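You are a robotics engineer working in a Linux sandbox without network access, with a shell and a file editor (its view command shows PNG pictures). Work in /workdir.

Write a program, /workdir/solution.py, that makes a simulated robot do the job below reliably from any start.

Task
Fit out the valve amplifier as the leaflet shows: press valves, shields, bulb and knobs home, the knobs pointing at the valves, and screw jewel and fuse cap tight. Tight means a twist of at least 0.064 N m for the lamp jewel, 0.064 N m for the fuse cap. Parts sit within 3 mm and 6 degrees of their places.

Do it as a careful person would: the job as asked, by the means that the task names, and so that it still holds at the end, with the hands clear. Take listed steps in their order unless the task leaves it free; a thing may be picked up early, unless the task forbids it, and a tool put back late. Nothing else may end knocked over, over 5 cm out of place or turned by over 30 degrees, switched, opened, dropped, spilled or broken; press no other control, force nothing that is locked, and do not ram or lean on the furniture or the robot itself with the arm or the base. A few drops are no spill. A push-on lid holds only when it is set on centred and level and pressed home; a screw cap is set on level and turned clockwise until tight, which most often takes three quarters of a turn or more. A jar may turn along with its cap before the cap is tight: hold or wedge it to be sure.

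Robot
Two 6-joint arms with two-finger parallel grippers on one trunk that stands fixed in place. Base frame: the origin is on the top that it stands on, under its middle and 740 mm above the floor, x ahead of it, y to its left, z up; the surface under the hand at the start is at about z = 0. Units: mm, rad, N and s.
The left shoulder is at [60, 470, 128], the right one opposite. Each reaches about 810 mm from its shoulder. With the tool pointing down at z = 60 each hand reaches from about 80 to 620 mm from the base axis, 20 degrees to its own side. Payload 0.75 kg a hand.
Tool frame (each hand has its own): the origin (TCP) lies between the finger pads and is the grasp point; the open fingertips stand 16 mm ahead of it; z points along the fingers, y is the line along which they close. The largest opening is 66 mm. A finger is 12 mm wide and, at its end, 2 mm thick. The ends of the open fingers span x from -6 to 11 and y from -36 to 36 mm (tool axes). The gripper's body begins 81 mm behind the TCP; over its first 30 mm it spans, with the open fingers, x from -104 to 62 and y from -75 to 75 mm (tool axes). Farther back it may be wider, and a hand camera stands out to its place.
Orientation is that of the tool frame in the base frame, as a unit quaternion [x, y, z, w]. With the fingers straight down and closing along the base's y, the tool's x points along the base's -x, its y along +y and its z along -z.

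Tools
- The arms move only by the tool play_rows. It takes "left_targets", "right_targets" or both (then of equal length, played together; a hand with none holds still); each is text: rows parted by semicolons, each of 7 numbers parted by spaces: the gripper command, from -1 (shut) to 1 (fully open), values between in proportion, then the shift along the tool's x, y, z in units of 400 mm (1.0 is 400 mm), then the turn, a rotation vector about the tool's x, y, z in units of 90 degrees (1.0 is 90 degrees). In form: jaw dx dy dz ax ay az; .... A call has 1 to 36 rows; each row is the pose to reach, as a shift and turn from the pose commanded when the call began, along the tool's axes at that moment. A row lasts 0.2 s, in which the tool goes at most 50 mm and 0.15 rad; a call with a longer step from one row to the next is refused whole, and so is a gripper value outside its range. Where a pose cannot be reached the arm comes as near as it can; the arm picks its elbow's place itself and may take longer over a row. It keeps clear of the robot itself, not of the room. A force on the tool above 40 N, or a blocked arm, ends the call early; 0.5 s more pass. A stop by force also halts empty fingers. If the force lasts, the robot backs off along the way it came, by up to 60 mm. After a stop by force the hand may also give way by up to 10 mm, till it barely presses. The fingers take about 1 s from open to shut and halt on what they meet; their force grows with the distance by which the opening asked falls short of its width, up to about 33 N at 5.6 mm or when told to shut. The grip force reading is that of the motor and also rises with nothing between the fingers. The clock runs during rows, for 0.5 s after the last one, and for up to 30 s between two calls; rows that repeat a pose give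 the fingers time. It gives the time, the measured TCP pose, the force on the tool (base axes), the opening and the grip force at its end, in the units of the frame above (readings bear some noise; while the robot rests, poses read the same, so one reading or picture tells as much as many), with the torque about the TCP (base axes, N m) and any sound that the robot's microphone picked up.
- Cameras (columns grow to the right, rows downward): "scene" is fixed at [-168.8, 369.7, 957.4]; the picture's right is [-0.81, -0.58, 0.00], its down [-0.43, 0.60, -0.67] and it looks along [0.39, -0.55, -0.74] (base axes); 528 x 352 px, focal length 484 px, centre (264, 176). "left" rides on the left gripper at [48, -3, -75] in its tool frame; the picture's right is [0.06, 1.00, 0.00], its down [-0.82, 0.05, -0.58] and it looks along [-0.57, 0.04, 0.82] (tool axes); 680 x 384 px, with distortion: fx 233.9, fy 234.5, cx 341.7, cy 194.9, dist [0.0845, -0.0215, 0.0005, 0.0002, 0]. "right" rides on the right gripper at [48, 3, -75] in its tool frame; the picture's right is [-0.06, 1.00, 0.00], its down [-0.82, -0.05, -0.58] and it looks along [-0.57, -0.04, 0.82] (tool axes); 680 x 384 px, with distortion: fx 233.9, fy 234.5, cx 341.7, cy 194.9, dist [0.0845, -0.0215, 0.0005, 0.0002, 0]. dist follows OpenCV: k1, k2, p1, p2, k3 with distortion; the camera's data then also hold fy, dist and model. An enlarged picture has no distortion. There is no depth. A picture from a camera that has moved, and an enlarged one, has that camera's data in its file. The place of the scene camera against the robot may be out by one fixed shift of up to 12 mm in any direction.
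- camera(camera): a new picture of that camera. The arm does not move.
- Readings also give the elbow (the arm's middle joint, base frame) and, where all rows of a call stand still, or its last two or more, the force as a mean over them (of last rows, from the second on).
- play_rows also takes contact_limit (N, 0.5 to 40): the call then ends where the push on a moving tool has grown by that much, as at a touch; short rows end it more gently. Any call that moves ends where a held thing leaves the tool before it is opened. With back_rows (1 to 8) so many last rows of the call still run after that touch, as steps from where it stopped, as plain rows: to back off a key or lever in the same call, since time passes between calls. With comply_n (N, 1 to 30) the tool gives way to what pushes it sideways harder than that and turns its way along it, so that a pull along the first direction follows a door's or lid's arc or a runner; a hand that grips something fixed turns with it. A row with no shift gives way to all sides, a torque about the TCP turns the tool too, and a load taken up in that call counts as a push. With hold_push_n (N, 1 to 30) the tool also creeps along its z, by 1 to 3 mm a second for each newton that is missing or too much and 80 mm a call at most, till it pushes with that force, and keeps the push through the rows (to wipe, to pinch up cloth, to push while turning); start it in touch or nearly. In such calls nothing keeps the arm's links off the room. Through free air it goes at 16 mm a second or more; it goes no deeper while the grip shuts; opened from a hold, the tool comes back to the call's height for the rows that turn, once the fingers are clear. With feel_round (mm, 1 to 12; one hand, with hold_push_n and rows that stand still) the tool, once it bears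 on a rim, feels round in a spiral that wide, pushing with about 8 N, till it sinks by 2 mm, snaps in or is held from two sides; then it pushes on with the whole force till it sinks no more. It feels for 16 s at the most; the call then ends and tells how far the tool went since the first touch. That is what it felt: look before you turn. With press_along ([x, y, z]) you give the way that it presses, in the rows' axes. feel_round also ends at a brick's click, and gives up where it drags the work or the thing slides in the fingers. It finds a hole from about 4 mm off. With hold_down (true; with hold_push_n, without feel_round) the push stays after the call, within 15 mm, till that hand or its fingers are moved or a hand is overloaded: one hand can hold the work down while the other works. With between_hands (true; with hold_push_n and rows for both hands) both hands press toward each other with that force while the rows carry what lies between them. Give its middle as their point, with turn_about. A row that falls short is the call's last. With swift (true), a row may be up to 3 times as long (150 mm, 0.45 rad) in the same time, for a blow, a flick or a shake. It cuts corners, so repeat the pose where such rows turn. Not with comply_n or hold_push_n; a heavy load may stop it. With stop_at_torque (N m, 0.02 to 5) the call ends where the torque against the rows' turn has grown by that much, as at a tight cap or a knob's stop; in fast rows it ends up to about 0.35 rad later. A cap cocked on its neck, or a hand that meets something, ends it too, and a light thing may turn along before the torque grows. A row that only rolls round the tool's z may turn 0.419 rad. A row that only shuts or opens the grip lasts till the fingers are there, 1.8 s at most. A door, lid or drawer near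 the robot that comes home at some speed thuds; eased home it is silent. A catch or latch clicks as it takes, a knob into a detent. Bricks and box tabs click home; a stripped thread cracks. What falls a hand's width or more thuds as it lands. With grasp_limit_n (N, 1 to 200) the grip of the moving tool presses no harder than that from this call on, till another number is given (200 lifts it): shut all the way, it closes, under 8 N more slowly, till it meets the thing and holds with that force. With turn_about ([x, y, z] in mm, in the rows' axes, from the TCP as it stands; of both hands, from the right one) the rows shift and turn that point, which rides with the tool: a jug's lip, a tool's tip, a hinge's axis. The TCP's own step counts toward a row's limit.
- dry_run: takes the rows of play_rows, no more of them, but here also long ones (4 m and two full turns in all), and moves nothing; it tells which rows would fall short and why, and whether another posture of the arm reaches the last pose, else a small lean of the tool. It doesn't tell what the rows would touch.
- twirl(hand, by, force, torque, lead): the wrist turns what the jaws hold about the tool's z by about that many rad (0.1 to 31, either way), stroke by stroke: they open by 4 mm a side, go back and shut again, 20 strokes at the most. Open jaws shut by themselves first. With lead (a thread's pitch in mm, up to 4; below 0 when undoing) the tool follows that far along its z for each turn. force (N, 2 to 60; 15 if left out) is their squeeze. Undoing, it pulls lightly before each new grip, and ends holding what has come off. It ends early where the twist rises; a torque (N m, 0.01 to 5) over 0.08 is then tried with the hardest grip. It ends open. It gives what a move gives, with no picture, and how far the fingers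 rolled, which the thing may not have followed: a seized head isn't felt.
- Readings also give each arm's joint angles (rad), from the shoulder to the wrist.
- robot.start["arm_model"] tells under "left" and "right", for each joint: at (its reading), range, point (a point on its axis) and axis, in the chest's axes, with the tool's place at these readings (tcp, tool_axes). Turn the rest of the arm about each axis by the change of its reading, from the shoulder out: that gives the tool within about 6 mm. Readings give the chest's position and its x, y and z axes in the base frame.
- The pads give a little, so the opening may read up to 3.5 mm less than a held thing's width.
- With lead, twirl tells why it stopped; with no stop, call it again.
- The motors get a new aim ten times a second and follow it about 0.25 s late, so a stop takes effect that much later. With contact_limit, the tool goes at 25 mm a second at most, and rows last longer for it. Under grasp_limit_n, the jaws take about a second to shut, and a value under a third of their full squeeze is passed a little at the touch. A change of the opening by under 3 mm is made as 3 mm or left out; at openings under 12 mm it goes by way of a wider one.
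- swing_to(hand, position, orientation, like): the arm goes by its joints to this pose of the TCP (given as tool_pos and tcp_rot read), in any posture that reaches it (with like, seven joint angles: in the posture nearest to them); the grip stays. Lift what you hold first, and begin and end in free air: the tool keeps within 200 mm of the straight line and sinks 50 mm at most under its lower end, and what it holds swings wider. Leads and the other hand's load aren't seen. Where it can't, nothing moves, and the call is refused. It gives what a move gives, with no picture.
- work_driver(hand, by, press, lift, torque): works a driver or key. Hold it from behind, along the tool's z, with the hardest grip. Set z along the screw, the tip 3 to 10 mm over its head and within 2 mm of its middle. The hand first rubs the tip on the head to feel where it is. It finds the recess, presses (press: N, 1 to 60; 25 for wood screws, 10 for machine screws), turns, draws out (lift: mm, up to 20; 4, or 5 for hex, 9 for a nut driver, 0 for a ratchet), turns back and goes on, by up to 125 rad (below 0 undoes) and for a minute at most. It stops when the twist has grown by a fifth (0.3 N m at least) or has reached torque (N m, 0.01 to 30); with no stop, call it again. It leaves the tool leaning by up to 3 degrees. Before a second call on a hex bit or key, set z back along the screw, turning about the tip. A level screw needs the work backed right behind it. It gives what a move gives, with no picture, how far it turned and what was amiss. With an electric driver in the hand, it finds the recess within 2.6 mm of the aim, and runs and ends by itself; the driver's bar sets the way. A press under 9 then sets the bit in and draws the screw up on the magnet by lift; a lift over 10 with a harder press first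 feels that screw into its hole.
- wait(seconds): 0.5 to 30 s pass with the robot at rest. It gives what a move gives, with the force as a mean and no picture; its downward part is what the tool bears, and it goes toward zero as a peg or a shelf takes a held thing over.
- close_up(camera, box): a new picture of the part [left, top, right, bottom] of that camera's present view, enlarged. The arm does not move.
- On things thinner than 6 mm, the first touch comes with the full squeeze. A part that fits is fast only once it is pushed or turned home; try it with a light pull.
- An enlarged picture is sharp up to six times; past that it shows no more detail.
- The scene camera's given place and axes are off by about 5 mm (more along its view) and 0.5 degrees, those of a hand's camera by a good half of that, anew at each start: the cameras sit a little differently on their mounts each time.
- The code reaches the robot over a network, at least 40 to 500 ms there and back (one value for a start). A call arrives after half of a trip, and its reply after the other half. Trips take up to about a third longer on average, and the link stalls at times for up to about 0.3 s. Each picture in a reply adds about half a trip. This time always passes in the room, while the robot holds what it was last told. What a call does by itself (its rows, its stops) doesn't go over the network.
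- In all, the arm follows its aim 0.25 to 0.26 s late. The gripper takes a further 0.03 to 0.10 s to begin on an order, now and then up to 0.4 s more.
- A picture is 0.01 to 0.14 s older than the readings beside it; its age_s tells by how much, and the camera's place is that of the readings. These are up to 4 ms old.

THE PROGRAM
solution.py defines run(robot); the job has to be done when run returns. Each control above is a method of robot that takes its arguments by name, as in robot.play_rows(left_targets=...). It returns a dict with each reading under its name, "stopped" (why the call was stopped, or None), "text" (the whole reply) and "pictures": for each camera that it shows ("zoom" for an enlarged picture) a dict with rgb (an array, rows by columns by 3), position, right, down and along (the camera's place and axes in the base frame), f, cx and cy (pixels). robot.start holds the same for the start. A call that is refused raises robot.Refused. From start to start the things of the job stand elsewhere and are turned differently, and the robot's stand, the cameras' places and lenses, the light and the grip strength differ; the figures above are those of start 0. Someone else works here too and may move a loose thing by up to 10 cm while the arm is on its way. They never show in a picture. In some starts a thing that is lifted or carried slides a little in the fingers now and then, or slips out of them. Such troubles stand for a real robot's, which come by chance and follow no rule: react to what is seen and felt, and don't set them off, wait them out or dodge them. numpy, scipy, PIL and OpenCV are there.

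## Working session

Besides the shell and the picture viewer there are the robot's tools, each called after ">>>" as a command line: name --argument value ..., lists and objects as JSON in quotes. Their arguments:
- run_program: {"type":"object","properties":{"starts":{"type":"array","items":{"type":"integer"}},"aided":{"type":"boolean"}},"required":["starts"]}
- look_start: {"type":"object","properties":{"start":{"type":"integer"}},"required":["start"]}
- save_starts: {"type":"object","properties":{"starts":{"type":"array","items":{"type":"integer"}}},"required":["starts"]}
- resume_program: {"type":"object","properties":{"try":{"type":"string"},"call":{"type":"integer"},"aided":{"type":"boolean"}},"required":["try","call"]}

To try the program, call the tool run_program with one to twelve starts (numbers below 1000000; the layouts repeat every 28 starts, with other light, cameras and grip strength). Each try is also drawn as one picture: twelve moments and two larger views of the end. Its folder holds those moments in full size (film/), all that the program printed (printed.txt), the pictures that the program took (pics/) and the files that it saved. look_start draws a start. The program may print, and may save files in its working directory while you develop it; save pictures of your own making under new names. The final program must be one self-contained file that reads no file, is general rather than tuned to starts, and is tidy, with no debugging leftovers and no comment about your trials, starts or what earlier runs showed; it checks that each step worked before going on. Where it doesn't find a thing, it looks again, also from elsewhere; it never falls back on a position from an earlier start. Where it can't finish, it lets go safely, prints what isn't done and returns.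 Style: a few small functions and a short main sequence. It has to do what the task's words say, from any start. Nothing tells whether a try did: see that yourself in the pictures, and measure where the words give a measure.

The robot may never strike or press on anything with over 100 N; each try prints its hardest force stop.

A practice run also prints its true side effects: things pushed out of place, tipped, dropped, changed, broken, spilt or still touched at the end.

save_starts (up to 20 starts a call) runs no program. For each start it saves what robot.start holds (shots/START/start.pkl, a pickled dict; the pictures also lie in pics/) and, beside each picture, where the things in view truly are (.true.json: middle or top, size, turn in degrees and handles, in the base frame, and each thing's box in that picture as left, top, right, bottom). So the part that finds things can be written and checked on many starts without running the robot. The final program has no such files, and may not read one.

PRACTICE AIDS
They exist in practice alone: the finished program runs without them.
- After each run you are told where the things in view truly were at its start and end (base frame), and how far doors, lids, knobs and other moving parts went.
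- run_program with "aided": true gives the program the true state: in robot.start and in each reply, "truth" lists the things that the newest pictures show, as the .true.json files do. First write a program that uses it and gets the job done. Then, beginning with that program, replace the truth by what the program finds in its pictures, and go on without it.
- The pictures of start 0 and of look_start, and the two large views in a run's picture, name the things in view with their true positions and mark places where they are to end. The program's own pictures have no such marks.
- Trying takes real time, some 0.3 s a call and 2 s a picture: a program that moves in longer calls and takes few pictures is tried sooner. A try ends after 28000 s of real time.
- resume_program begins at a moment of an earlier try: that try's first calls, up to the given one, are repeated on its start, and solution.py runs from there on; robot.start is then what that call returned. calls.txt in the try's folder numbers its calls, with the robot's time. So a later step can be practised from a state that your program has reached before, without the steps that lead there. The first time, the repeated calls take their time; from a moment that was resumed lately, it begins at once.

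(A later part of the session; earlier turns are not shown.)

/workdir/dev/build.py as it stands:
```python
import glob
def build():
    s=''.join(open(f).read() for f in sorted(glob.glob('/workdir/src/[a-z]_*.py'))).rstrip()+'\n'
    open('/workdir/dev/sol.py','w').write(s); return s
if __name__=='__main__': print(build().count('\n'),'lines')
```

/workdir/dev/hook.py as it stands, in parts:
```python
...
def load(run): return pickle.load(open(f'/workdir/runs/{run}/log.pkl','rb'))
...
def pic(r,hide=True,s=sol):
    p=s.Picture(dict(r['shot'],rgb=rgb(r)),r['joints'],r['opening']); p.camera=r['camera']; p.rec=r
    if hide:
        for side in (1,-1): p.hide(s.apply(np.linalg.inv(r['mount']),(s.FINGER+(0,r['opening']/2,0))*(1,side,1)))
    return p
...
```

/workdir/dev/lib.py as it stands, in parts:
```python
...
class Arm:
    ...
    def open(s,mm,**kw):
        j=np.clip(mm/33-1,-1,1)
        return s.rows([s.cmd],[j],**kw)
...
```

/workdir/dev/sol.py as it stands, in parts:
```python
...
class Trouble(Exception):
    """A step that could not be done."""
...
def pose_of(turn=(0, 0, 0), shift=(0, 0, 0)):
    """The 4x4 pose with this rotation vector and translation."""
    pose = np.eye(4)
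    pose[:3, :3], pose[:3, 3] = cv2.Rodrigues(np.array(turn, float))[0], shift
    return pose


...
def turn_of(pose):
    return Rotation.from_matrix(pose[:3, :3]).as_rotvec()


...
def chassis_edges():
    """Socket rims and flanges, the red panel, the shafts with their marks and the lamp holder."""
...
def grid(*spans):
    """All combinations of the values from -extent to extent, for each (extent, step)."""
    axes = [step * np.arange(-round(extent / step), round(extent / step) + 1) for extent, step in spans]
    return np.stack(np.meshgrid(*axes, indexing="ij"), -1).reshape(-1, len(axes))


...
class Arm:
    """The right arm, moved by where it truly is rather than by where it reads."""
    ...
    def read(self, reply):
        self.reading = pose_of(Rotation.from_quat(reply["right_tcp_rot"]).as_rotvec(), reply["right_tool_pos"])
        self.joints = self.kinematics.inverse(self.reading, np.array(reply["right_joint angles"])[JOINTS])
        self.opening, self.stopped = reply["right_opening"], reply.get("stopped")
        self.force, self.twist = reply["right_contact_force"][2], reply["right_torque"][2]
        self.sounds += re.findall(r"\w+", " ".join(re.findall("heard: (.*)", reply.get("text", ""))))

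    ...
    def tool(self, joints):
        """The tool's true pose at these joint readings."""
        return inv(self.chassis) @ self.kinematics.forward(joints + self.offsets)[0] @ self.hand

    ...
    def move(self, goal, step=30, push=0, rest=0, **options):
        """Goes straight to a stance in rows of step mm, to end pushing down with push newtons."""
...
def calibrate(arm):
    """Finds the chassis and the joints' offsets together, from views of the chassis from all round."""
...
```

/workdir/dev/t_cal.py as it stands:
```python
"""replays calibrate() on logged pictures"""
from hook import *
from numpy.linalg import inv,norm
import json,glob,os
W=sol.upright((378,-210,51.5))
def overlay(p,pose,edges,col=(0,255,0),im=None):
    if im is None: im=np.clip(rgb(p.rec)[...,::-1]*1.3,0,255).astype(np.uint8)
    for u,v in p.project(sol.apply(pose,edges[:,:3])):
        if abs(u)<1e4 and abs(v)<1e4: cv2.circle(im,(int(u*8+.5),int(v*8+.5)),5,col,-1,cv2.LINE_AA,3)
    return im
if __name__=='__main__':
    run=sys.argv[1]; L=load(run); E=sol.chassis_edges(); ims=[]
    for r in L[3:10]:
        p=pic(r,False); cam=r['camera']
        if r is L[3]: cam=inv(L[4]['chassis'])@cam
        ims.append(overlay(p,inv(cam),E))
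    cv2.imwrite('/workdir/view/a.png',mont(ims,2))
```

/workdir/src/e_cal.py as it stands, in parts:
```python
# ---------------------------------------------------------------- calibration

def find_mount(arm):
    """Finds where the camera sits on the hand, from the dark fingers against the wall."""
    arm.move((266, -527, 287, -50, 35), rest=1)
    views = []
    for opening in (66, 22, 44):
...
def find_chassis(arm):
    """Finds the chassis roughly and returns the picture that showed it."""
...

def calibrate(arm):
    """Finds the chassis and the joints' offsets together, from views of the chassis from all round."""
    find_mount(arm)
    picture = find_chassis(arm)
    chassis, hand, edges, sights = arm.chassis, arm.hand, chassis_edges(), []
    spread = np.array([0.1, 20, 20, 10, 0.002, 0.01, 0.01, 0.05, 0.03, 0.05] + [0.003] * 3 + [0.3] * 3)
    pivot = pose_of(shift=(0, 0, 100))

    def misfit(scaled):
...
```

View /workdir/view/a.png

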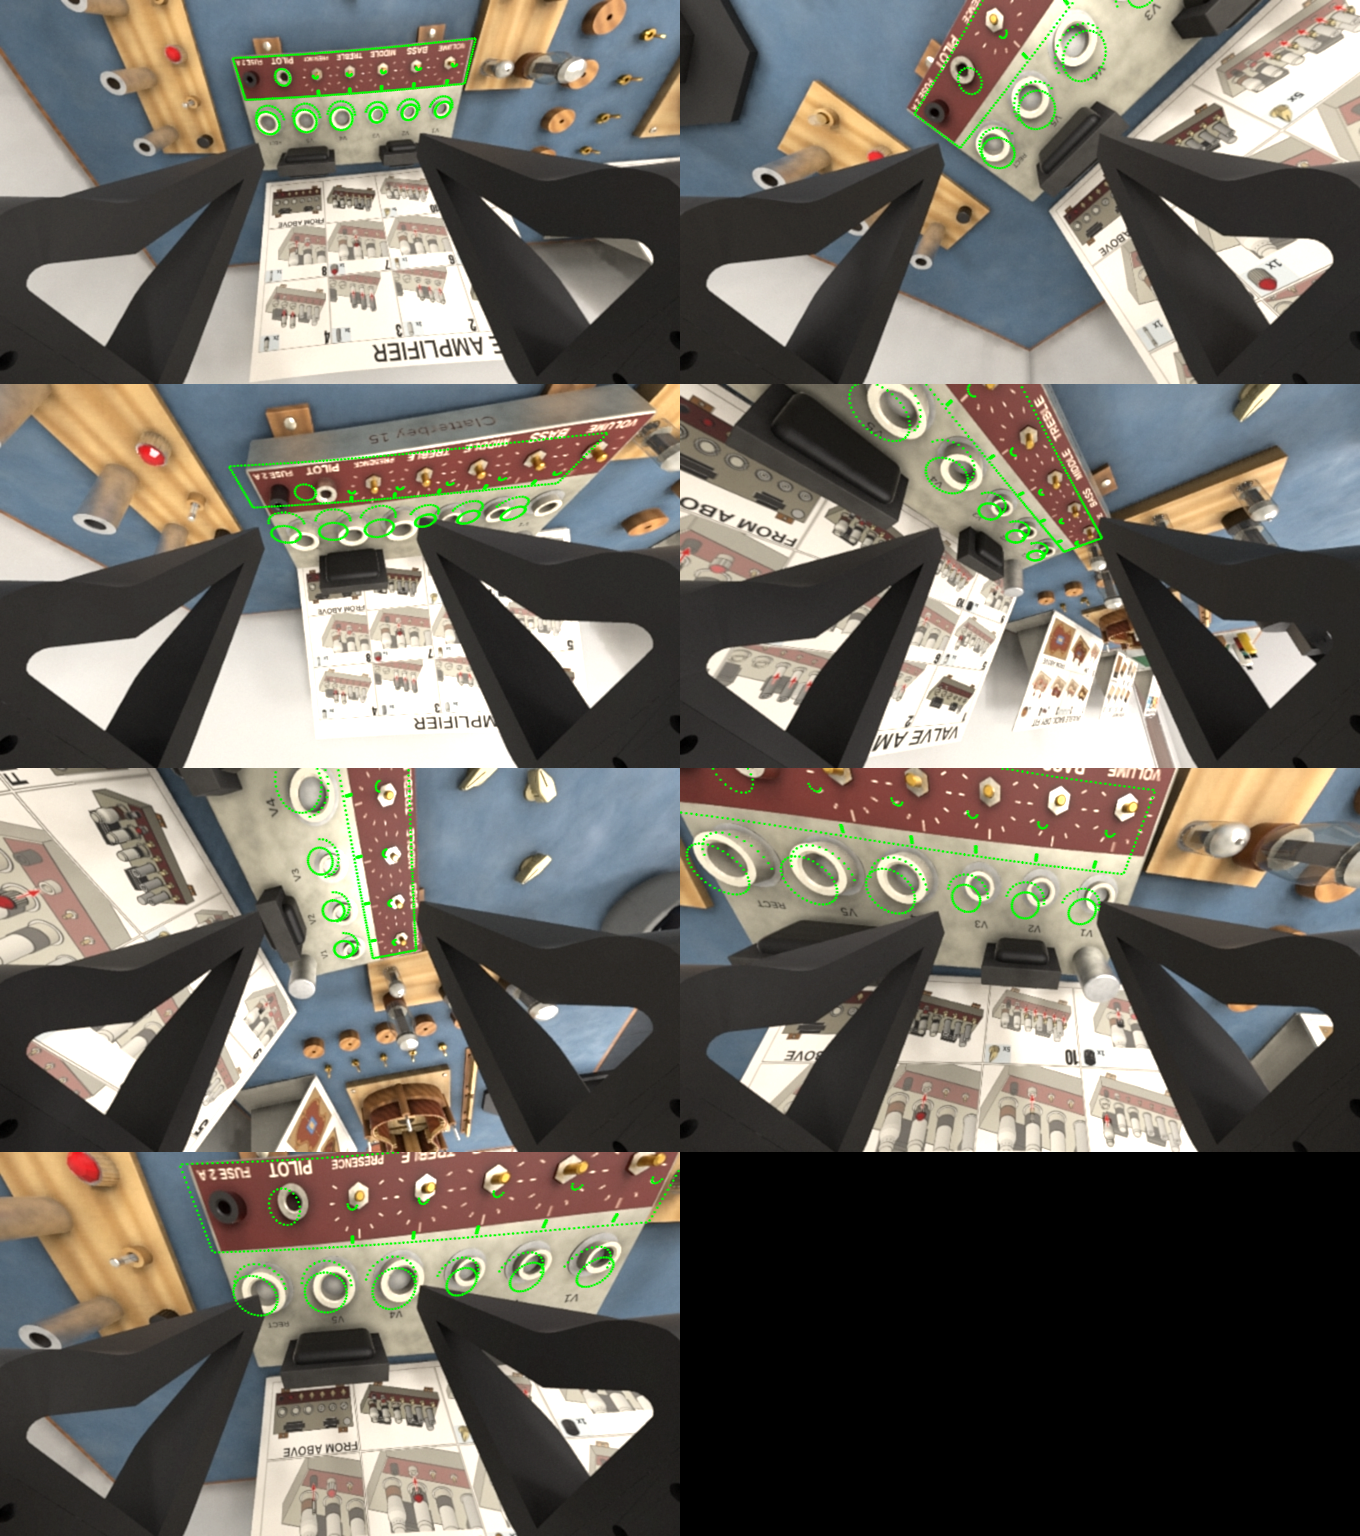

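```bash
cd /workdir && cat > dev/t_cal2.py <<'EOF'
"""replays calibrate() on logged pictures"""
from hook import *
from numpy.linalg import inv,norm
import json,glob,os
from t_cal import overlay
def fake(run):
    L=load(run); d,_,_=pickle.load(open(f'/workdir/runs/{run}/ck0.pkl','rb'))
    arm=sol.Arm.__new__(sol.Arm); arm.__dict__.update(d); ref=sol.Arm.__new__(sol.Arm); ref.__dict__.update(d)
    arm.chassis=np.eye(4); arm.offsets=np.zeros(6); arm.hand=sol.pose_of(shift=(0,-.3,-1.2))
    it=iter(L[3:10])
    def look(box=None):
        r=next(it); p=pic(r,False); p.camera=arm.tool(p.joints)@arm.mount; arm.joints=p.joints; return p
    arm.look=look; arm.move=lambda *a,**k:None
    return arm,ref,L
sol.find_mount=lambda arm:None
if __name__=='__main__':
    runs=sorted(sum([glob.glob('/workdir/runs/'+a+'*') for a in sys.argv[1:]],[]))
    _fit=sol.fit
    for run in runs:
        run=run.split('/')[-1]; arm,ref,L=fake(run); out=[]
        def fit(*a,**k):
            r=_fit(*a,**k); out.append((int(r[2]),r[0])); return r
        sol.fit=fit; t=time.time()
        try: sol.calibrate(arm)
        except sol.Trouble as e: print(e)
        print(run,'%.1fs'%(time.time()-t),[o[0] for o in out],'mm',[round(norm(o[1][3:])) for o in out],'deg',[round(np.degrees(norm(o[1][:3])),1) for o in out],arm.chassis[:3,3].round(1),np.degrees(arm.offsets[3:]).round(1))
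EOF
python dev/t_cal2.py 027 028
```

```text
027_start1 3.3s [629, 291, 612, 425, 311, 509, 518] mm [10, 5, 2, 1, 2, 1, 0] deg [np.float64(1.6), np.float64(1.4), np.float64(0.4), np.float64(0.2), np.float64(0.7), np.float64(0.4), np.float64(0.1)] [ 375.3 -207.3   51.9] [ 1.3  0.3 -4.5]
027_start12 3.4s [632, 322, 596, 435, 343, 518, 543] mm [9, 14, 3, 1, 2, 1, 1] deg [np.float64(2.1), np.float64(2.4), np.float64(0.4), np.float64(0.2), np.float64(0.5), np.float64(0.3), np.float64(0.1)] [ 386.8 -210.6   51.8] [-0.7 -2.3 -3. ]
027_start14 3.2s [629, 333, 609, 421, 295, 528, 557] mm [5, 4, 4, 1, 2, 1, 0] deg [np.float64(1.2), np.float64(0.8), np.float64(0.9), np.float64(0.4), np.float64(0.6), np.float64(0.4), np.float64(0.1)] [ 377.  -212.7   53. ] [-0.9  0.8 -3.2]
027_start17 3.5s [603, 290, 596, 410, 339, 522, 536] mm [14, 11, 5, 2, 2, 1, 0] deg [np.float64(2.0), np.float64(2.7), np.float64(2.4), np.float64(0.3), np.float64(0.5), np.float64(0.4), np.float64(0.1)] [ 376.6 -202.1   51.5] [ 2.6 -0.  -4. ]
027_start3 3.5s [593, 335, 621, 415, 327, 524, 562] mm [16, 14, 5, 1, 1, 1, 1] deg [np.float64(3.4), np.float64(3.7), np.float64(1.6), np.float64(0.5), np.float64(0.5), np.float64(0.3), np.float64(0.6)] [ 384.3 -217.5   49.5] [-3.4 -0.6  3.1]
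027_start7 3.4s [598, 307, 567, 422, 308, 523, 538] mm [3, 2, 2, 1, 1, 1, 0] deg [np.float64(0.8), np.float64(0.2), np.float64(0.7), np.float64(0.4), np.float64(0.4), np.float64(0.1), np.float64(0.1)] [ 375.6 -210.2   49.7] [0.  0.7 0.1]
028_start28 3.2s [615, 324, 595, 408, 292, 506, 534] mm [7, 2, 5, 1, 2, 1, 1] deg [np.float64(1.5), np.float64(0.6), np.float64(1.2), np.float64(0.3), np.float64(0.9), np.float64(0.3), np.float64(0.1)] [ 375.2 -210.4   52. ] [-0.4  1.2 -3.1]
028_start30 3.4s [618, 322, 594, 426, 321, 510, 513] mm [3, 8, 4, 1, 2, 0, 1] deg [np.float64(1.2), np.float64(1.5), np.float64(0.9), np.float64(0.4), np.float64(0.9), np.float64(0.3), np.float64(0.3)] [ 383.3 -213.9   52.6] [-1.4 -0.5 -3.3]
028_start31 3.4s [604, 333, 629, 413, 311, 509, 530] mm [15, 13, 3, 2, 1, 0, 1] deg [np.float64(3.3), np.float64(3.6), np.float64(1.1), np.float64(0.6), np.float64(0.4), np.float64(0.3), np.float64(0.6)] [ 384.6 -218.2   50. ] [-3.4 -0.5  3. ]
028_start32 2.6s [613, 54, 221, 74, 102, 35, 519] mm [21, 4, 14, 4, 9, 2, 12] deg [np.float64(3.6), np.float64(0.6), np.float64(4.5), np.float64(1.5), np.float64(3.2), np.float64(1.6), np.float64(3.6)] [ 388.5 -209.6   45.3] [ 2.4 -2.4  5.9]
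028_start33 3.4s [618, 303, 572, 400, 299, 500, 510] mm [5, 4, 2, 1, 2, 1, 0] deg [np.float64(1.4), np.float64(0.8), np.float64(0.7), np.float64(0.3), np.float64(0.9), np.float64(0.1), np.float64(0.2)] [ 373.9 -208.2   51.7] [ 0.6  0.8 -1.2]
028_start34 3.3s [630, 301, 599, 420, 322, 510, 498] mm [11, 1, 1, 0, 2, 0, 1] deg [np.float64(1.8), np.float64(0.7), np.float64(0.3), np.float64(0.1), np.float64(0.6), np.float64(0.2), np.float64(0.3)] [ 379.6 -207.8   52.5] [ 0.9 -0.7  1.8]
028_start36 3.3s [618, 336, 601, 442, 326, 530, 546] mm [9, 9, 4, 1, 2, 0, 1] deg [np.float64(1.8), np.float64(2.0), np.float64(1.8), np.float64(0.3), np.float64(0.7), np.float64(0.2), np.float64(0.3)] [ 380.8 -215.2   51.3] [-2.3  0.6  1.7]
028_start37 3.7s [619, 322, 596, 428, 330, 527, 546] mm [8, 3, 3, 1, 2, 2, 0] deg [np.float64(1.4), np.float64(0.3), np.float64(0.4), np.float64(0.3), np.float64(0.2), np.float64(0.7), np.float64(0.2)] [ 375.5 -208.1   55.4] [ 0.8  1.2 -0.3]
028_start38 3.4s [616, 298, 583, 410, 314, 497, 517] mm [7, 3, 3, 1, 3, 0, 0] deg [np.float64(1.1), np.float64(1.0), np.float64(0.7), np.float64(0.0), np.float64(0.8), np.float64(0.1), np.float64(0.3)] [ 383.4 -213.4   49.7] [-1.4 -1.3  0.1]
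028_start39 3.4s [545, 314, 579, 389, 301, 483, 475] mm [16, 16, 12, 2, 1, 1, 1] deg [np.float64(3.3), np.float64(4.4), np.float64(3.5), np.float64(0.7), np.float64(0.1), np.float64(0.4), np.float64(0.8)] [ 390.4 -215.6   48.7] [-2.8 -2.9 -0.5]
028_start40 3.4s [635, 335, 584, 412, 321, 530, 547] mm [12, 10, 4, 2, 2, 1, 0] deg [np.float64(2.0), np.float64(1.9), np.float64(0.7), np.float64(0.6), np.float64(0.5), np.float64(0.3), np.float64(0.1)] [ 387.2 -210.6   52. ] [-0.7 -2.2 -3.1]
028_start41 3.2s [632, 324, 613, 431, 327, 531, 549] mm [9, 5, 1, 2, 1, 1, 0] deg [np.float64(1.8), np.float64(1.3), np.float64(0.4), np.float64(0.3), np.float64(0.5), np.float64(0.4), np.float64(0.1)] [ 388.3 -214.8   52. ] [-1.7 -1.6 -0.4]
```

```bash
cd /workdir && python - <<'EOF'
s=open('src/e_cal.py').read()
old=s[s.index("def calibrate(arm):"):]
new='''def sight(picture, expected, extent):
    """Fits the chassis from first guesses up to extent mm off: (its pose from PIVOT, covariance, points that agree)."""
    edges, fits = chassis_edges(), []
    for x, y, roll in grid((extent, 12), (extent, 12), (extent / 170, 0.07)):
        guess = pose_of((0, 0, roll), (x, y, 0)) @ expected
        values, covariance, agree = fit([(picture, lambda _: edges)], lambda v: PIVOT @ pose_of(v[:3], v[3:]) @ guess,
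                                        [0.05] * 3 + [9] * 3, (12, 9, 7, 5, 3, 2, 1.5, 1.2))
        fits.append((pose_of(values[:3], values[3:]) @ guess, covariance, agree))
    return max(fits, key=lambda result: result[2])


def calibrate(arm):
    """Finds the chassis and the joints' offsets together, from views of the chassis from all round."""
    find_mount(arm)
    picture = find_chassis(arm)
    chassis, hand, sights = arm.chassis, arm.hand, []
    spread = np.array([0.1, 20, 20, 10, 0.002, 0.01, 0.01, 0.05, 0.03, 0.05] + [0.003] * 3 + [0.3] * 3)

    def misfit(scaled):
        values = scaled * spread
        arm.chassis = chassis @ pose_of((0, 0, values[0]), values[1:4])
        arm.offsets, arm.hand = values[4:10], hand @ arm.mount @ pose_of(values[10:13], values[13:]) @ inv(arm.mount)
        errors = [(weight, inv(seen @ arm.tool(joints) @ arm.mount @ PIVOT)) for joints, seen, weight in sights]
        return np.concatenate([scaled] + [weight @ np.r_[turn_of(error), error[:3, 3]] for weight, error in errors])

    scaled = np.zeros(len(spread))
    for stance in (None, (-25, -70, 134, -45, 0), (-142, -60, 116, 0, 30), (-77, -34, 115, 60, 25),
                   (-20, 30, 134, 80, 0), (-30, 70, 94, 10, 0), (-30, -60, 94, 0, 0)):
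        if stance:
            arm.move(stance, rest=1)
            picture = arm.look()
        expected = inv(arm.tool(picture.joints) @ arm.mount @ PIVOT)
        seen, covariance, agree = sight(picture, expected, 12 if len(sights) < 4 else 0)
        if agree >= 200:
            weight = np.linalg.cholesky(inv(2 * covariance + np.diag([0.0008] * 3 + [0.15] * 3) ** 2)).T
            sights.append((picture.joints, seen, weight))
            scaled = least_squares(misfit, scaled, loss="soft_l1", f_scale=2, max_nfev=8).x
            misfit(scaled)
            arm.goal = arm.stance()
    if len(sights) < 5:
        raise Trouble("the chassis was not seen well enough to work on it")


'''
s=s.replace(old,new).replace('''---- calibration

''','''---- calibration

PIVOT = pose_of(shift=(0, 0, 100))  # a point ahead of the camera, about which its errors are reckoned


''')
open('src/e_cal.py','w').write(s)
s=open('dev/t_cal2.py').read()
s=s.replace("_fit=sol.fit","_fit=sol.sight").replace("r=_fit(*a,**k); out.append((int(r[2]),r[0])); return r","r=_fit(*a,**k); e=r[0]@inv(a[1]); out.append((int(r[2]),np.r_[sol.turn_of(e),e[:3,3]])); return r").replace("sol.fit=fit","sol.sight=fit").replace("round(np.degrees(norm(o[1][:3])),1)","float(round(np.degrees(norm(o[1][:3])),1))")
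open('dev/t_cal2.py','w').write(s)
EOF
python dev/build.py; python dev/t_cal2.py 028_start32 028_start39 028_start31 028_start28
```

```text
1028 lines
028_start28 6.9s [619, 324, 596, 415, 295, 506, 533] mm [6, 3, 4, 1, 3, 1, 1] deg [1.3, 0.8, 1.1, 0.3, 1.2, 0.3, 0.1] [ 375.2 -210.4   52.1] [-0.4  1.2 -3.1]
028_start31 8.2s [607, 333, 629, 415, 311, 511, 531] mm [15, 13, 8, 2, 1, 0, 1] deg [3.2, 3.5, 3.0, 0.4, 0.4, 0.3, 0.7] [ 384.5 -218.1   50.1] [-3.4 -0.4  3. ]
028_start32 7.7s [619, 278, 610, 398, 277, 462, 513] mm [18, 18, 3, 1, 3, 1, 0] deg [3.1, 4.3, 1.4, 0.2, 0.7, 0.3, 0.1] [ 370.3 -199.5   51.1] [ 4.3  1.1 -0.5]
028_start39 7.2s [549, 315, 578, 393, 301, 481, 477] mm [16, 16, 4, 2, 1, 1, 2] deg [3.2, 4.3, 1.3, 0.4, 0.1, 0.5, 0.9] [ 390.4 -215.6   48.7] [-2.8 -2.9 -0.5]
```

```bash
cd /workdir && python dev/summ.py 028; awk '/^== 0 /,/^== 3 /' runs/028_start36/trace.txt | cut -c1-170 | head -150
```

```text
028_start28 t ['1201'] 8: e0.1,-0.1,2.6/1 | 10: s9 T-0.05 STOP2 | 12: s10 T-0.10 STOP2 | 14: e-0.7,0.6,0.7/3 | 15: e-0.2,44.0,-30.7/0 | 17: [is askew in the fingers]
028_start30 t ['1088'] 1: e2.2,-0.2,0.9/1 | 2: e2.0,-0.2,0.9/1 | 4: e0.9,-0.3,-2.7/1 | 6: e2.7,-0.6,1.0/1 | 8: e1.8,-0.1,0.9/1 | 10: s9 T-0.12 STOP2 | 12: s10 T0.00 STOP2 | 13: miss4 | 14: e-0.1,43.6,-30.3/0 miss4 | 16: miss2 | 17: e-0.9,0.0,-1.7/4
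028_start31 t ['1598'] 0: e0.6,0.7,2.4/1 | 1: e1.9,0.3,2.6/1 | 10: s9 T-0.15 STOP2 | 12: e2.3,0.1,-0.2/1 s10 T-0.12 STOP2 | 14: [is askew in the fingers] [is askew in the fingers] | 15: e-0.0,44.0,-30.9/0 [is askew in the fingers] | 16: [is askew in the fingers] [is askew in the fingers] | 17: [is askew in the fingers] [is askew in the fingers]
028_start32 t ['397'] 0: [is not where it was seen] [is not where it was seen] [is not where it was seen] [is not where it was seen] [is not where it was seen] FAILED | 1: [is not where it was seen] [is not where it was seen] [is not where it was seen] [is not where it was seen] [is not where it was seen] FAILED
028_start33 t ['1315'] 8: e1.9,-0.3,1.8/1 | 10: s9 T-0.03 STOP2 | 12: s10 T-0.07 STOP2 | 13: e-2.0,0.3,1.2/0 miss11 [does not go into its place] | 14: [is askew in the fingers] | 15: e-0.9,44.5,-30.3/0 [is not where it was seen] | 17: miss2
028_start34 t ['1138'] 1: e-0.8,-0.3,2.9/1 | 10: s9 T-0.16 STOP2 | 12: e-1.9,-0.5,0.7/0 s10 T-0.05 STOP2 | 16: e-0.4,44.2,-32.4/0 | 17: miss8
028_start36 t ['572'] 1: e0.4,0.2,3.8/1 miss1 top4 F31 [does not snap home] [does not snap home] [was not found] [was not found] [was not found] FAILED | 2: [was not found] [was not found] [was not found] [was not found] [was not found] FAILED
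028_start37 t ['1097'] 9: miss2 | 10: s9 T-0.14 STOP2 | 12: s10 T-0.14 STOP2 | 13: miss2 | 16: e-1.4,44.6,-30.9/0
028_start38 t ['1322'] 5: e-0.0,-0.1,-2.7/1 | 8: e-1.3,0.2,5.1/1 | 10: s9 T-0.15 STOP2 | 12: s10 T-0.10 STOP2 | 13: e-1.0,0.5,-0.8/3 | 14: e-1.6,44.6,-31.5/0 | 15: e-1.1,0.4,-0.4/3 | 16: [is askew in the fingers] [is askew in the fingers] | 17: e-0.6,-0.1,-0.7/3 [is askew in the fingers]
028_start39 t ['1248'] 0: e-0.9,-0.1,3.7/2 | 1: e-1.2,0.5,2.5/1 | 2: e-1.7,0.6,3.5/1 [was not found] | 4: e0.2,1.6,0.5/1 | 6: e1.2,0.6,2.8/2 | 7: e-1.1,1.1,4.3/1 | 10: s9 T-0.12 STOP2 | 12: s10 T-0.15 STOP2 | 13: e-1.5,-0.0,-0.1/3 | 14: e-1.7,-0.2,2.9/1 | 15: [is askew in the fingers] | 16: e0.9,-0.2,0.3/5 | 17: e2.2,-4.3,1.4/0 miss10 top2 F37 [is askew in the fingers] [does not snap home] [is not where it was seen] [was not found] [was not found] FAILED
028_start40 t ['1151'] 4: e1.9,-0.1,0.2/1 | 9: miss2 | 10: s9 T-0.11 STOP2 | 12: s10 T-0.17 STOP2 | 13: e-39.8,-83.1,-84.0/0 | 16: miss2 STOP2 [is askew in the fingers] | 17: [is askew in the fingers]
028_start41 t ['1564'] 6: e2.0,-0.2,1.2/1 | 9: STOP2 [is not rightly between the finge] [is not rightly between the finge] [is not rightly between the finge] [is not rightly between the finge] [is not rightly between the finge] FAILED | 10: s9 T-0.14 STOP2 | 12: s10 T-0.11 STOP2 | 15: e-0.6,43.4,-31.4/0 miss4 | 16: miss4 | 17: [is askew in the fingers]
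== 0 call 29 t 71
small valve (0, 126)
    30 take z 130.5 yaw 66 err -2.3 4.6 6.5 0.4 1.0 push 0 F [-3 -6 -2] T 0.01 o 65.9
  pic13 take like 0.71 crisp 0.90 at [-96.1 220.2 -38.5] head 0 tilt 0.0
  pic13 take like 0.71 crisp 0.90 at [-96.1 220.2 -38.5] head 0 tilt 0.0
    33 take z 129.2 yaw 80 err -0.9 3.2 5.2 0.5 0.6 push 0 F [-2 -5 -2] T -0.02 o 32.0
    34 take z 47.1 yaw 80 err -0.7 5.2 4.6 0.4 0.5 push 0 F [-1 -2  1] T 0.02 o 32.0
    35 take z 26.1 yaw 80 err -2.5 0.8 -4.4 0.5 -0.7 push 0 F [2 4 0] T -0.01 o 32.0
  pic14 take like 0.37 crisp 0.86 at [-96.1 220.1 -38.5] head 0 tilt 0.0
  pic14 take like 0.37 crisp 0.86 at [-96.1 220.1 -38.5] head 0 tilt 0.0
    37 take z 23.9 yaw 81 err -0.7 0.4 -1.6 0.5 -0.5 push 0 F [2 4 2] T -0.01 o 32.0
    38 take z 6.7 yaw 81 err 0.1 0.1 6.8 0.8 0.1 push 0 F [1 1 3] T -0.01 o 32.0
    39 take z -13.2 yaw 81 err 0.6 -1.1 2.3 0.7 0.4 push 0 F [0 1 2] T 0.00 o 32.0
    41 take z -2.8 yaw 81 err 0.9 1.2 2.7 0.6 0.7 push 0 F [ 2  2 -4] T -0.01 o 19.1
    42 take z 23.0 yaw 81 err 0.7 0.4 3.5 0.6 0.7 push 0 F [ 1  1 -3] T -0.01 o 19.1
  took, opening 19.1 held [ 2.2  0.  37.3] grasp [-96. 220. -15.  80.   0.] yaw 50 head 0
    43 hover z 135.7 yaw 80 err -5.5 -8.4 11.7 0.3 1.0 push 0 F [ 0  0 -2] T -0.02 o 19.1
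    44 hover z 128.9 yaw 50 err 0.8 1.6 4.9 0.3 0.8 push 0 F [7 8 3] T 0.01 o 19.1
    45 hover z 50.2 yaw 50 err -0.4 3.4 5.8 0.3 0.6 push 0 F [1 1 1] T 0.01 o 19.1
    46 hover z 30.3 yaw 50 err -1.9 1.6 0.9 0.3 0.5 push 0 F [0 0 2] T -0.03 o 19.1
  seat [-0.   0.   0.  50.   0.4] tip [ 2.2  0.  37.3] opening 19.1 TRUE -1.7,-0.1,1.7/1
    48 lead z 25.2 yaw 50 err -0.8 0.8 2.8 0.3 0.5 push 0 F [2 1 2] T 0.00 o 19.1
    49 lead z 18.4 yaw 50 err 0.5 0.6 1.0 0.5 0.6 push 0 F [0 2 2] T 0.01 o 19.1
    50 lead z 12.8 yaw 50 err 0.1 0.4 0.4 0.4 0.5 push 0 F [0 1 2] T 0.00 o 19.1
    51 lead z 10.5 yaw 51 err 0.3 -0.6 -0.4 0.5 0.5 push 0 F [1 1 2] T 0.03 o 19.1
    52 lead z 7.7 yaw 51 err -0.0 -1.6 -1.7 0.6 0.5 push 0 F [0 2 2] T 0.02 o 19.1
    53 lead z 7.3 yaw 51 err 0.4 -0.1 -0.6 0.6 0.8 push 0 F [1 2 3] T 0.00 o 19.1
    54 lead z 6.3 yaw 51 err 0.1 -0.2 -0.1 0.6 0.8 push 0 F [1 2 5] T 0.01 o 19.1
    55 lead z 5.9 yaw 51 err 0.1 -0.2 1.0 0.6 0.8 push 0 F [-1 -1  6] T 0.01 o 19.1
  led in
    56 press z 4.2 yaw 50 err 0.6 -0.2 -0.7 0.3 0.8 push 8 F [ 0  2 11] T 0.04 o 19.1
    57 press z 2.7 yaw 50 err 0.6 -0.1 -0.5 0.4 0.8 push 13 F [ 1  2 18] T -0.03 o 19.1
    58 heard: snap
    58 press z -0.3 yaw 50 err 0.4 0.1 -2.0 0.4 0.5 push 20 F [ 1  2 23] T 0.02 o 19.1
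    59 letgo z -0.2 yaw 50 err 0.4 0.1 -1.9 0.4 0.6 push 0 F [3 4 5] T 0.00 o 19.1
    61 letgo z 85.6 yaw 50 err 1.2 -0.7 2.6 0.2 1.0 push 0 F [ 1  0 -2] T 0.02 o 28.1
== 1 call 61 t 119
small valve (0, 80)
    62 take z 129.4 yaw 50 err 0.4 2.6 5.4 0.0 0.9 push 0 F [-4 -5 -3] T -0.03 o 28.1
    63 take z 131.8 yaw 58 err -3.0 3.2 7.8 0.4 1.0 push 0 F [4 6 2] T -0.01 o 28.1
  pic16 take like 0.81 crisp 0.94 at [-11.5 217.  -38.5] head 0 tilt 0.0
  pic16 take like 0.81 crisp 0.94 at [-11.5 217.  -38.5] head 0 tilt 0.0
    66 take z 128.9 yaw 60 err -1.5 5.6 4.9 0.3 1.0 push 0 F [-5 -8 -4] T 0.00 o 32.4
    67 take z 46.8 yaw 61 err -2.8 3.8 4.2 0.5 0.7 push 0 F [0 2 2] T -0.04 o 32.4
    68 take z 32.2 yaw 60 err 0.3 0.6 1.7 0.4 0.7 push 0 F [0 0 2] T 0.00 o 32.4
  pic17 take like 0.68 crisp 0.80 at [-11.7 217.1 -38.5] head 0 tilt 0.0
  pic17 take like 0.68 crisp 0.80 at [-11.7 217.1 -38.5] head 0 tilt 0.0
    70 take z 25.7 yaw 60 err 0.3 -0.4 0.2 0.3 0.7 push 0 F [1 2 2] T 0.03 o 32.4
    71 take z 1.5 yaw 60 err 0.4 0.7 1.6 0.4 0.8 push 0 F [1 0 2] T 0.02 o 32.4
    72 take z -14.4 yaw 61 err 0.2 0.6 1.1 0.5 0.8 push 0 F [0 2 2] T 0.01 o 32.4
    74 take z -1.3 yaw 60 err 0.4 0.8 4.2 0.5 1.1 push 0 F [ 1  1 -4] T -0.03 o 19.1
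    75 take z 24.9 yaw 60 err 0.2 0.6 5.4 0.4 1.2 push 0 F [ 1  1 -3] T 0.00 o 19.1
  took, opening 19.1 held [ 8.1  0.  35.5] grasp [-12. 217. -15.  60.  10.] yaw 50 head 0
    76 hover z 148.9 yaw 60 err -7.6 -3.7 24.9 0.3 2.4 push 0 F [-3 -7 -4] T -0.02 o 19.1
    77 hover z 129.8 yaw 50 err -3.4 3.1 5.8 0.4 0.9 push 0 F [5 5 2] T 0.00 o 19.1
    78 hover z 50.2 yaw 50 err -1.0 3.1 5.8 0.2 0.7 push 0 F [0 0 1] T 0.00 o 19.1
    79 hover z 32.5 yaw 50 err -0.0 2.1 3.1 0.3 0.8 push 0 F [0 1 2] T 0.02 o 19.1
  seat [ 0.   0.  -0.  50.  10.8] tip [ 8.1  0.  35.5] opening 19.1 TRUE 0.4,0.2,3.8/1
    81 lead z 23.0 yaw 50 err -0.4 0.0 0.6 0.5 0.8 push 0 F [0 0 2] T -0.01 o 19.1
    82 lead z 18.6 yaw 50 err -0.3 -0.1 1.2 0.5 0.8 push 0 F [0 1 2] T -0.01 o 19.1
    83 lead z 13.6 yaw 50 err -0.1 0.1 1.2 0.5 0.8 push 0 F [0 1 3] T 0.00 o 19.1
    84 lead z 10.8 yaw 51 err -0.0 0.5 -0.1 0.5 0.8 push 0 F [-1  0  2] T 0.04 o 19.1
    85 lead z 9.1 yaw 51 err 0.6 1.0 -0.3 0.5 0.8 push 0 F [1 2 2] T 0.01 o 19.1
    86 lead z 7.2 yaw 51 err 0.0 0.3 -0.7 0.5 0.8 push 0 F [0 1 2] T -0.01 o 19.1
    87 lead z 5.2 yaw 51 err 0.5 0.3 -1.2 0.5 0.8 push 0 F [-1  1  2] T 0.04 o 19.1
  led in
    88 press z 4.0 yaw 51 err 0.9 0.1 0.6 0.5 0.8 push 0 F [-1 -3 10] T 0.02 o 19.1
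    89 press z 3.9 yaw 51 err 0.9 0.1 0.9 0.5 0.8 push 11 F [-2 -2 20] T 0.00 o 19.1
    90 press z 2.5 yaw 51 err 0.3 -0.5 -0.4 0.7 0.6 push 22 F [-2 -2 28] T 0.06 o 19.1
    91 press z -5.4 yaw 51 err -3.6 -5.0 -6.9 0.8 -0.7 push 30 F [-5 -6 31] T -0.05 o 19.1
    92 letgo z -5.0 yaw 51 err -4.1 -5.2 -6.5 0.6 -0.9 push 0 F [-10 -11   6] T -0.04 o 19.1
    94 letgo z 83.6 yaw 50 err 2.0 0.9 2.1 0.2 1.1 push 0 F [ 0  1 -4] T -0.03 o 28.1
  TOP
    95 top z 130.1 yaw 50 err -1.7 4.0 6.1 0.2 1.1 push 0 F [ 1  0 -2] T 0.00 o 28.1
    96 top z 128.9 yaw 50 err -1.2 4.3 4.9 0.1 0.9 push 0 F [-4 -4 -3] T 0.02 o 28.1
    98 top z 94.4 yaw 50 err -1.7 4.4 4.7 0.1 0.9 push 0 F [0 0 2] T -0.04 o 0.0
    99 top z 82.9 yaw 50 err -0.8 0.6 3.2 0.4 0.9 push 0 F [0 1 2] T -0.02 o 0.0
    100 top z 75.5 yaw 50 err 0.4 -0.6 1.8 0.4 0.9 push 0 F [0 1 2] T 0.01 o 0.0
    101 top z 68.9 yaw 50 err 0.4 -0.7 0.2 0.5 0.8 push 0 F [1 0 2] T 0.03 o 0.0
    102 press z 66.5 yaw 50 err 0.9 -0.4 0.8 0.5 0.9 push 0 F [0 0 2] T 0.04 o 0.0
    103 press z 63.4 yaw 50 err 1.6 0.3 0.7 0.3 0.9 push 0 F [1 1 2] T 0.02 o 0.0
    104 press z 60.0 yaw 50 err 1.4 0.4 0.3 0.5 0.8 push 0 F [1 0 2] T 0.02 o 0.0
    105 press z 58.0 yaw 50 err 1.8 0.9 1.3 0.5 0.8 push 0 F [0 1 2] T -0.01 o 0.0
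    106 press z 54.4 yaw 50 err 1.8 1.4 0.7 0.4 0.9 push 0 F [1 1 2] T 0.03 o 0.0
    107 press z 50.8 yaw 51 err 1.3 0.8 0.1 0.5 0.9 push 0 F [2 0 2] T 0.01 o 0.0
    108 press z 82.7 yaw 50 err 0.2 0.2 3.0 0.4 1.0 push 0 F [ 2  0 -3] T -0.01 o 0.0
  TOP
    109 top z 132.9 yaw 50 err -0.7 2.4 8.9 0.0 1.1 push 0 F [ 2  0 -3] T 0.00 o 0.0
    110 top z 134.8 yaw 50 err -0.9 3.2 10.8 0.1 1.3 push 0 F [-2 -3 -2] T 0.01 o 0.0
    112 top z 95.1 yaw 50 err -1.1 3.9 5.4 0.1 0.7 push 0 F [1 0 1] T 0.04 o 0.0
    113 top z 82.1 yaw 50 err -1.9 3.0 2.4 0.4 0.8 push 0 F [0 0 2] T -0.01 o 0.0
    114 top z 75.3 yaw 50 err -0.4 0.3 1.6 0.4 0.7 push 0 F [1 1 1] T 0.01 o 0.0
    115 top z 70.0 yaw 50 err 0.2 -0.3 1.3 0.5 0.8 push 0 F [ 0 -1  3] T -0.03 o 0.0
    116 press z 66.5 yaw 50 err -0.1 -1.0 0.8 0.5 0.8 push 0 F [0 1 2] T 0.06 o 0.0
    117 press z 62.7 yaw 50 err 0.3 -0.6 0.0 0.5 0.8 push 0 F [0 0 2] T 0.02 o 0.0
    118 press z 59.5 yaw 50 err 0.1 -0.9 -0.2 0.5 0.8 push 0 F [1 0 3] T -0.01 o 0.0
    119 press z 56.5 yaw 51 err -0.4 -1.6 -0.2 0.7 0.6 push 0 F [0 0 2] T -0.01 o 0.0
    120 press z 54.0 yaw 51 err -0.5 -1.6 0.3 0.7 0.8 push 0 F [0 1 2] T 0.02 o 0.0
    121 press z 51.7 yaw 51 err 0.2 -1.4 1.0 0.7 0.8 push 0 F [1 0 2] T 0.01 o 0.0
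    122 press z 83.2 yaw 51 err 1.1 -0.6 3.5 0.6 0.9 push 0 F [ 0  1 -3] T -0.03 o 0.0
TROUBLE small valve: it does not snap home
    124 letgo z 142.5 yaw 50 err -0.5 -3.1 2.8 0.3 0.8 push 0 F [ 0  1 -4] T -0.02 o 28.1
    125 letgo z 151.9 yaw 50 err -1.9 1.8 12.2 0.3 1.3 push 0 F [2 1 0] T -0.04 o 28.1
    126 lookout z 255.3 yaw -90 err -1.8 2.7 5.3 0.4 -0.7 push 0 F [-4 -3 -4] T 0.04 o 28.1
    128 lookout z 244.4 yaw 0 err -4.3 -0.4 4.4 0.0 0.9 push 0 F [-1 -3 -2] T -0.02 o 28.1
    130 lookout z 215.6 yaw 90 err -3.1 2.9 5.6 0.3 0.5 push 0 F [-4 -4 -3] T -0.05 o 28.1
    132 lookout z 214.1 yaw 110 err -3.8 0.8 4.1 0.2 0.2 push 0 F [2 4 1] T -0.02 o 28.1
    134 lookout z 215.7 yaw 70 err -3.5 2.7 5.7 0.2 0.7 push 0 F [-3 -4 -2] T 0.05 o 28.1
    136 lookout z 214.8 yaw 90 err -2.1 2.7 4.8 0.2 0.4 push 0 F [-4 -4 -4] T -0.04 o 28.1
    138 lookout z 216.4 yaw 90 err -3.0 0.7 6.4 0.2 0.4 push 0 F [4 4 3] T -0.05 o 28.1
  survey [('sh', -60, -304), ('sh', 19, -312), ('sh', -140, -297), ('je', -85, -247), ('fu', 34, -259), ('bu', -145, -242), ('fu', -26, -253), ('kn', -136, -169), ('kn', 
    140 take z 128.9 yaw 51 err -1.3 2.3 4.9 0.2 0.8 push 0 F [-2 -4 -1] T -0.07 o 28.1
  pic26 take like 0.85 crisp 0.92 at [ 73.5 213.2 -38.5] head 0 tilt 0.0
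  pic26 take like 0.85 crisp 0.92 at [ 73.5 213.2 -38.5] head 0 tilt 0.0
    143 take z 131.1 yaw 50 err -2.2 2.5 7.1 0.0 0.7 push 0 F [-7 -8 -3] T 0.01 o 32.0
    144 take z 48.8 yaw 50 err -2.1 5.5 6.3 0.2 0.7 push 0 F [ 0 -1  2] T 0.00 o 32.0
    145 take z 28.0 yaw 50 err -2.6 1.5 -2.5 0.5 0.1 push 0 F [2 3 2] T 0.05 o 32.0
  pic27 take like 0.85 crisp 0.95 at [ 73.4 213.2 -38.4] head 0 tilt 0.0
  pic27 take like 0.85 crisp 0.95 at [ 73.4 213.2 -38.4] head 0 tilt 0.0
    147 take z 25.1 yaw 50 err -1.1 0.4 -0.4 0.5 0.1 push 0 F [3 4 2] T 0.01 o 32.0
    148 take z 4.3 yaw 51 err 1.1 0.8 4.4 0.5 0.6 push 0 F [1 0 2] T -0.04 o 32.0
    149 take z -14.1 yaw 51 err 0.6 -0.4 1.3 0.5 0.6 push 0 F [2 1 2] T -0.03 o 32.0
    151 take z 2.8 yaw 50 err 0.5 1.4 8.2 0.4 1.2 push 0 F [ 2  2 -3] T 0.01 o 19.5
    152 take z 25.9 yaw 50 err -0.0 0.5 6.4 0.3 1.2 push 0 F [ 1  1 -4] T -0.02 o 19.5
  took, opening 19.5 held [11.6  0.  34.7] grasp [ 73. 213. -15.  50.  20.] yaw 50 head 0
    153 hover z 136.7 yaw 50 err -12.0 -7.3 12.7 0.5 1.2 push 0 F [6 7 2] T 0.01 o 19.5
    154 hover z 130.7 yaw 51 err -2.5 2.6 6.7 0.5 0.9 push 0 F [4 4 2] T -0.01 o 19.5
    155 hover z 50.3 yaw 50 err -1.9 3.6 5.9 0.5 0.6 push 0 F [0 0 2] T 0.00 o 19.5
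    156 hover z 31.5 yaw 51 err -1.7 1.7 2.1 0.5 0.6 push 0 F [1 1 1] T 0.00 o 19.5
  seat [ 0.   0.   0.  50.  20.6] tip [11.6  0.  34.7] opening 19.5 TRUE -0.5,0.2,1.6/1
    158 lead z 23.7 yaw 50 err -0.1 0.2 1.3 0.3 0.6 push 0 F [1 0 1] T 0.06 o 19.5
    159 lead z 17.7 yaw 50 err 0.6 0.1 0.3 0.5 0.6 push 0 F [1 1 2] T 0.02 o 19.5
    160 lead z 12.6 yaw 50 err 0.9 -0.2 0.2 0.4 0.4 push 0 F [0 0 2] T 0.01 o 19.5
    161 lead z 12.2 yaw 50 err 1.4 0.1 1.3 0.4 0.6 push 0 F [0 1 3] T -0.02 o 19.5
    162 lead z 12.0 yaw 50 err 1.7 0.3 2.6 0.3 0.8 push 0 F [1 0 4] T -0.01 o 19.1
    163 lead z 11.9 yaw 50 err 2.2 0.7 4.0 0.4 0.9 push 0 F [1 0 5] T 0.02 o 19.1
    164 lead z 11.6 yaw 50 err 2.7 1.5 5.2 0.3 1.2 push 0 F [1 2 7] T 0.02 o 19.1
    165 lead z 11.2 yaw 50 err 3.4 2.3 6.3 0.3 1.5 push 0 F [2 2 7] T 0.01 o 19.1
    166 lead z 10.9 yaw 50 err 4.3 3.2 7.5 0.4 1.8 push 0 F [1 2 8] T 0.01 o 19.1
    167 lead z 10.7 yaw 50 err 4.7 3.6 8.8 0.4 1.9 push 0 F [2 1 9] T 0.01 o 19.1
    168 lead z 10.0 yaw 50 err 5.7 4.8 9.6 0.4 2.2 push 0 F [2 3 9] T 0.06 o 19.1
    169 lead z 8.8 yaw 50 err 6.6 5.9 9.9 0.3 2.5 push 0 F [5 4 8] T 0.00 o 19.1
    170 lead z 8.4 yaw 50 err 6.7 6.5 11.0 0.4 2.8 push 0 F [6 5 9] T 0.01 o 19.1
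    171 lead z 7.9 yaw 50 err 7.2 6.8 12.0 0.4 2.9 push 0 F [5 4 9] T 0.03 o 19.1
    172 lead z 7.0 yaw 50 err 7.8 7.4 12.6 0.4 2.9 push 0 F [5 6 9] T 0.01 o 19.1
    173 lead z 6.4 yaw 50 err 8.1 8.3 13.5 0.4 3.1 push 0 F [6 6 9] T 0.05 o 19.1
    174 lead z 6.3 yaw 50 err 8.1 8.4 14.9 0.4 3.1 push 0 F [ 3  4 14] T 0.04 o 19.1
    175 lead z 6.3 yaw 50 err 8.1 8.4 16.4 0.4 3.1 push 0 F [ 3  3 15] T 0.02 o 19.1
  MISS
    176 lead z 32.6 yaw 50 err 1.6 -0.2 3.2 0.3 1.2 push 0 F [ 0  0 -4] T -0.02 o 19.1
```

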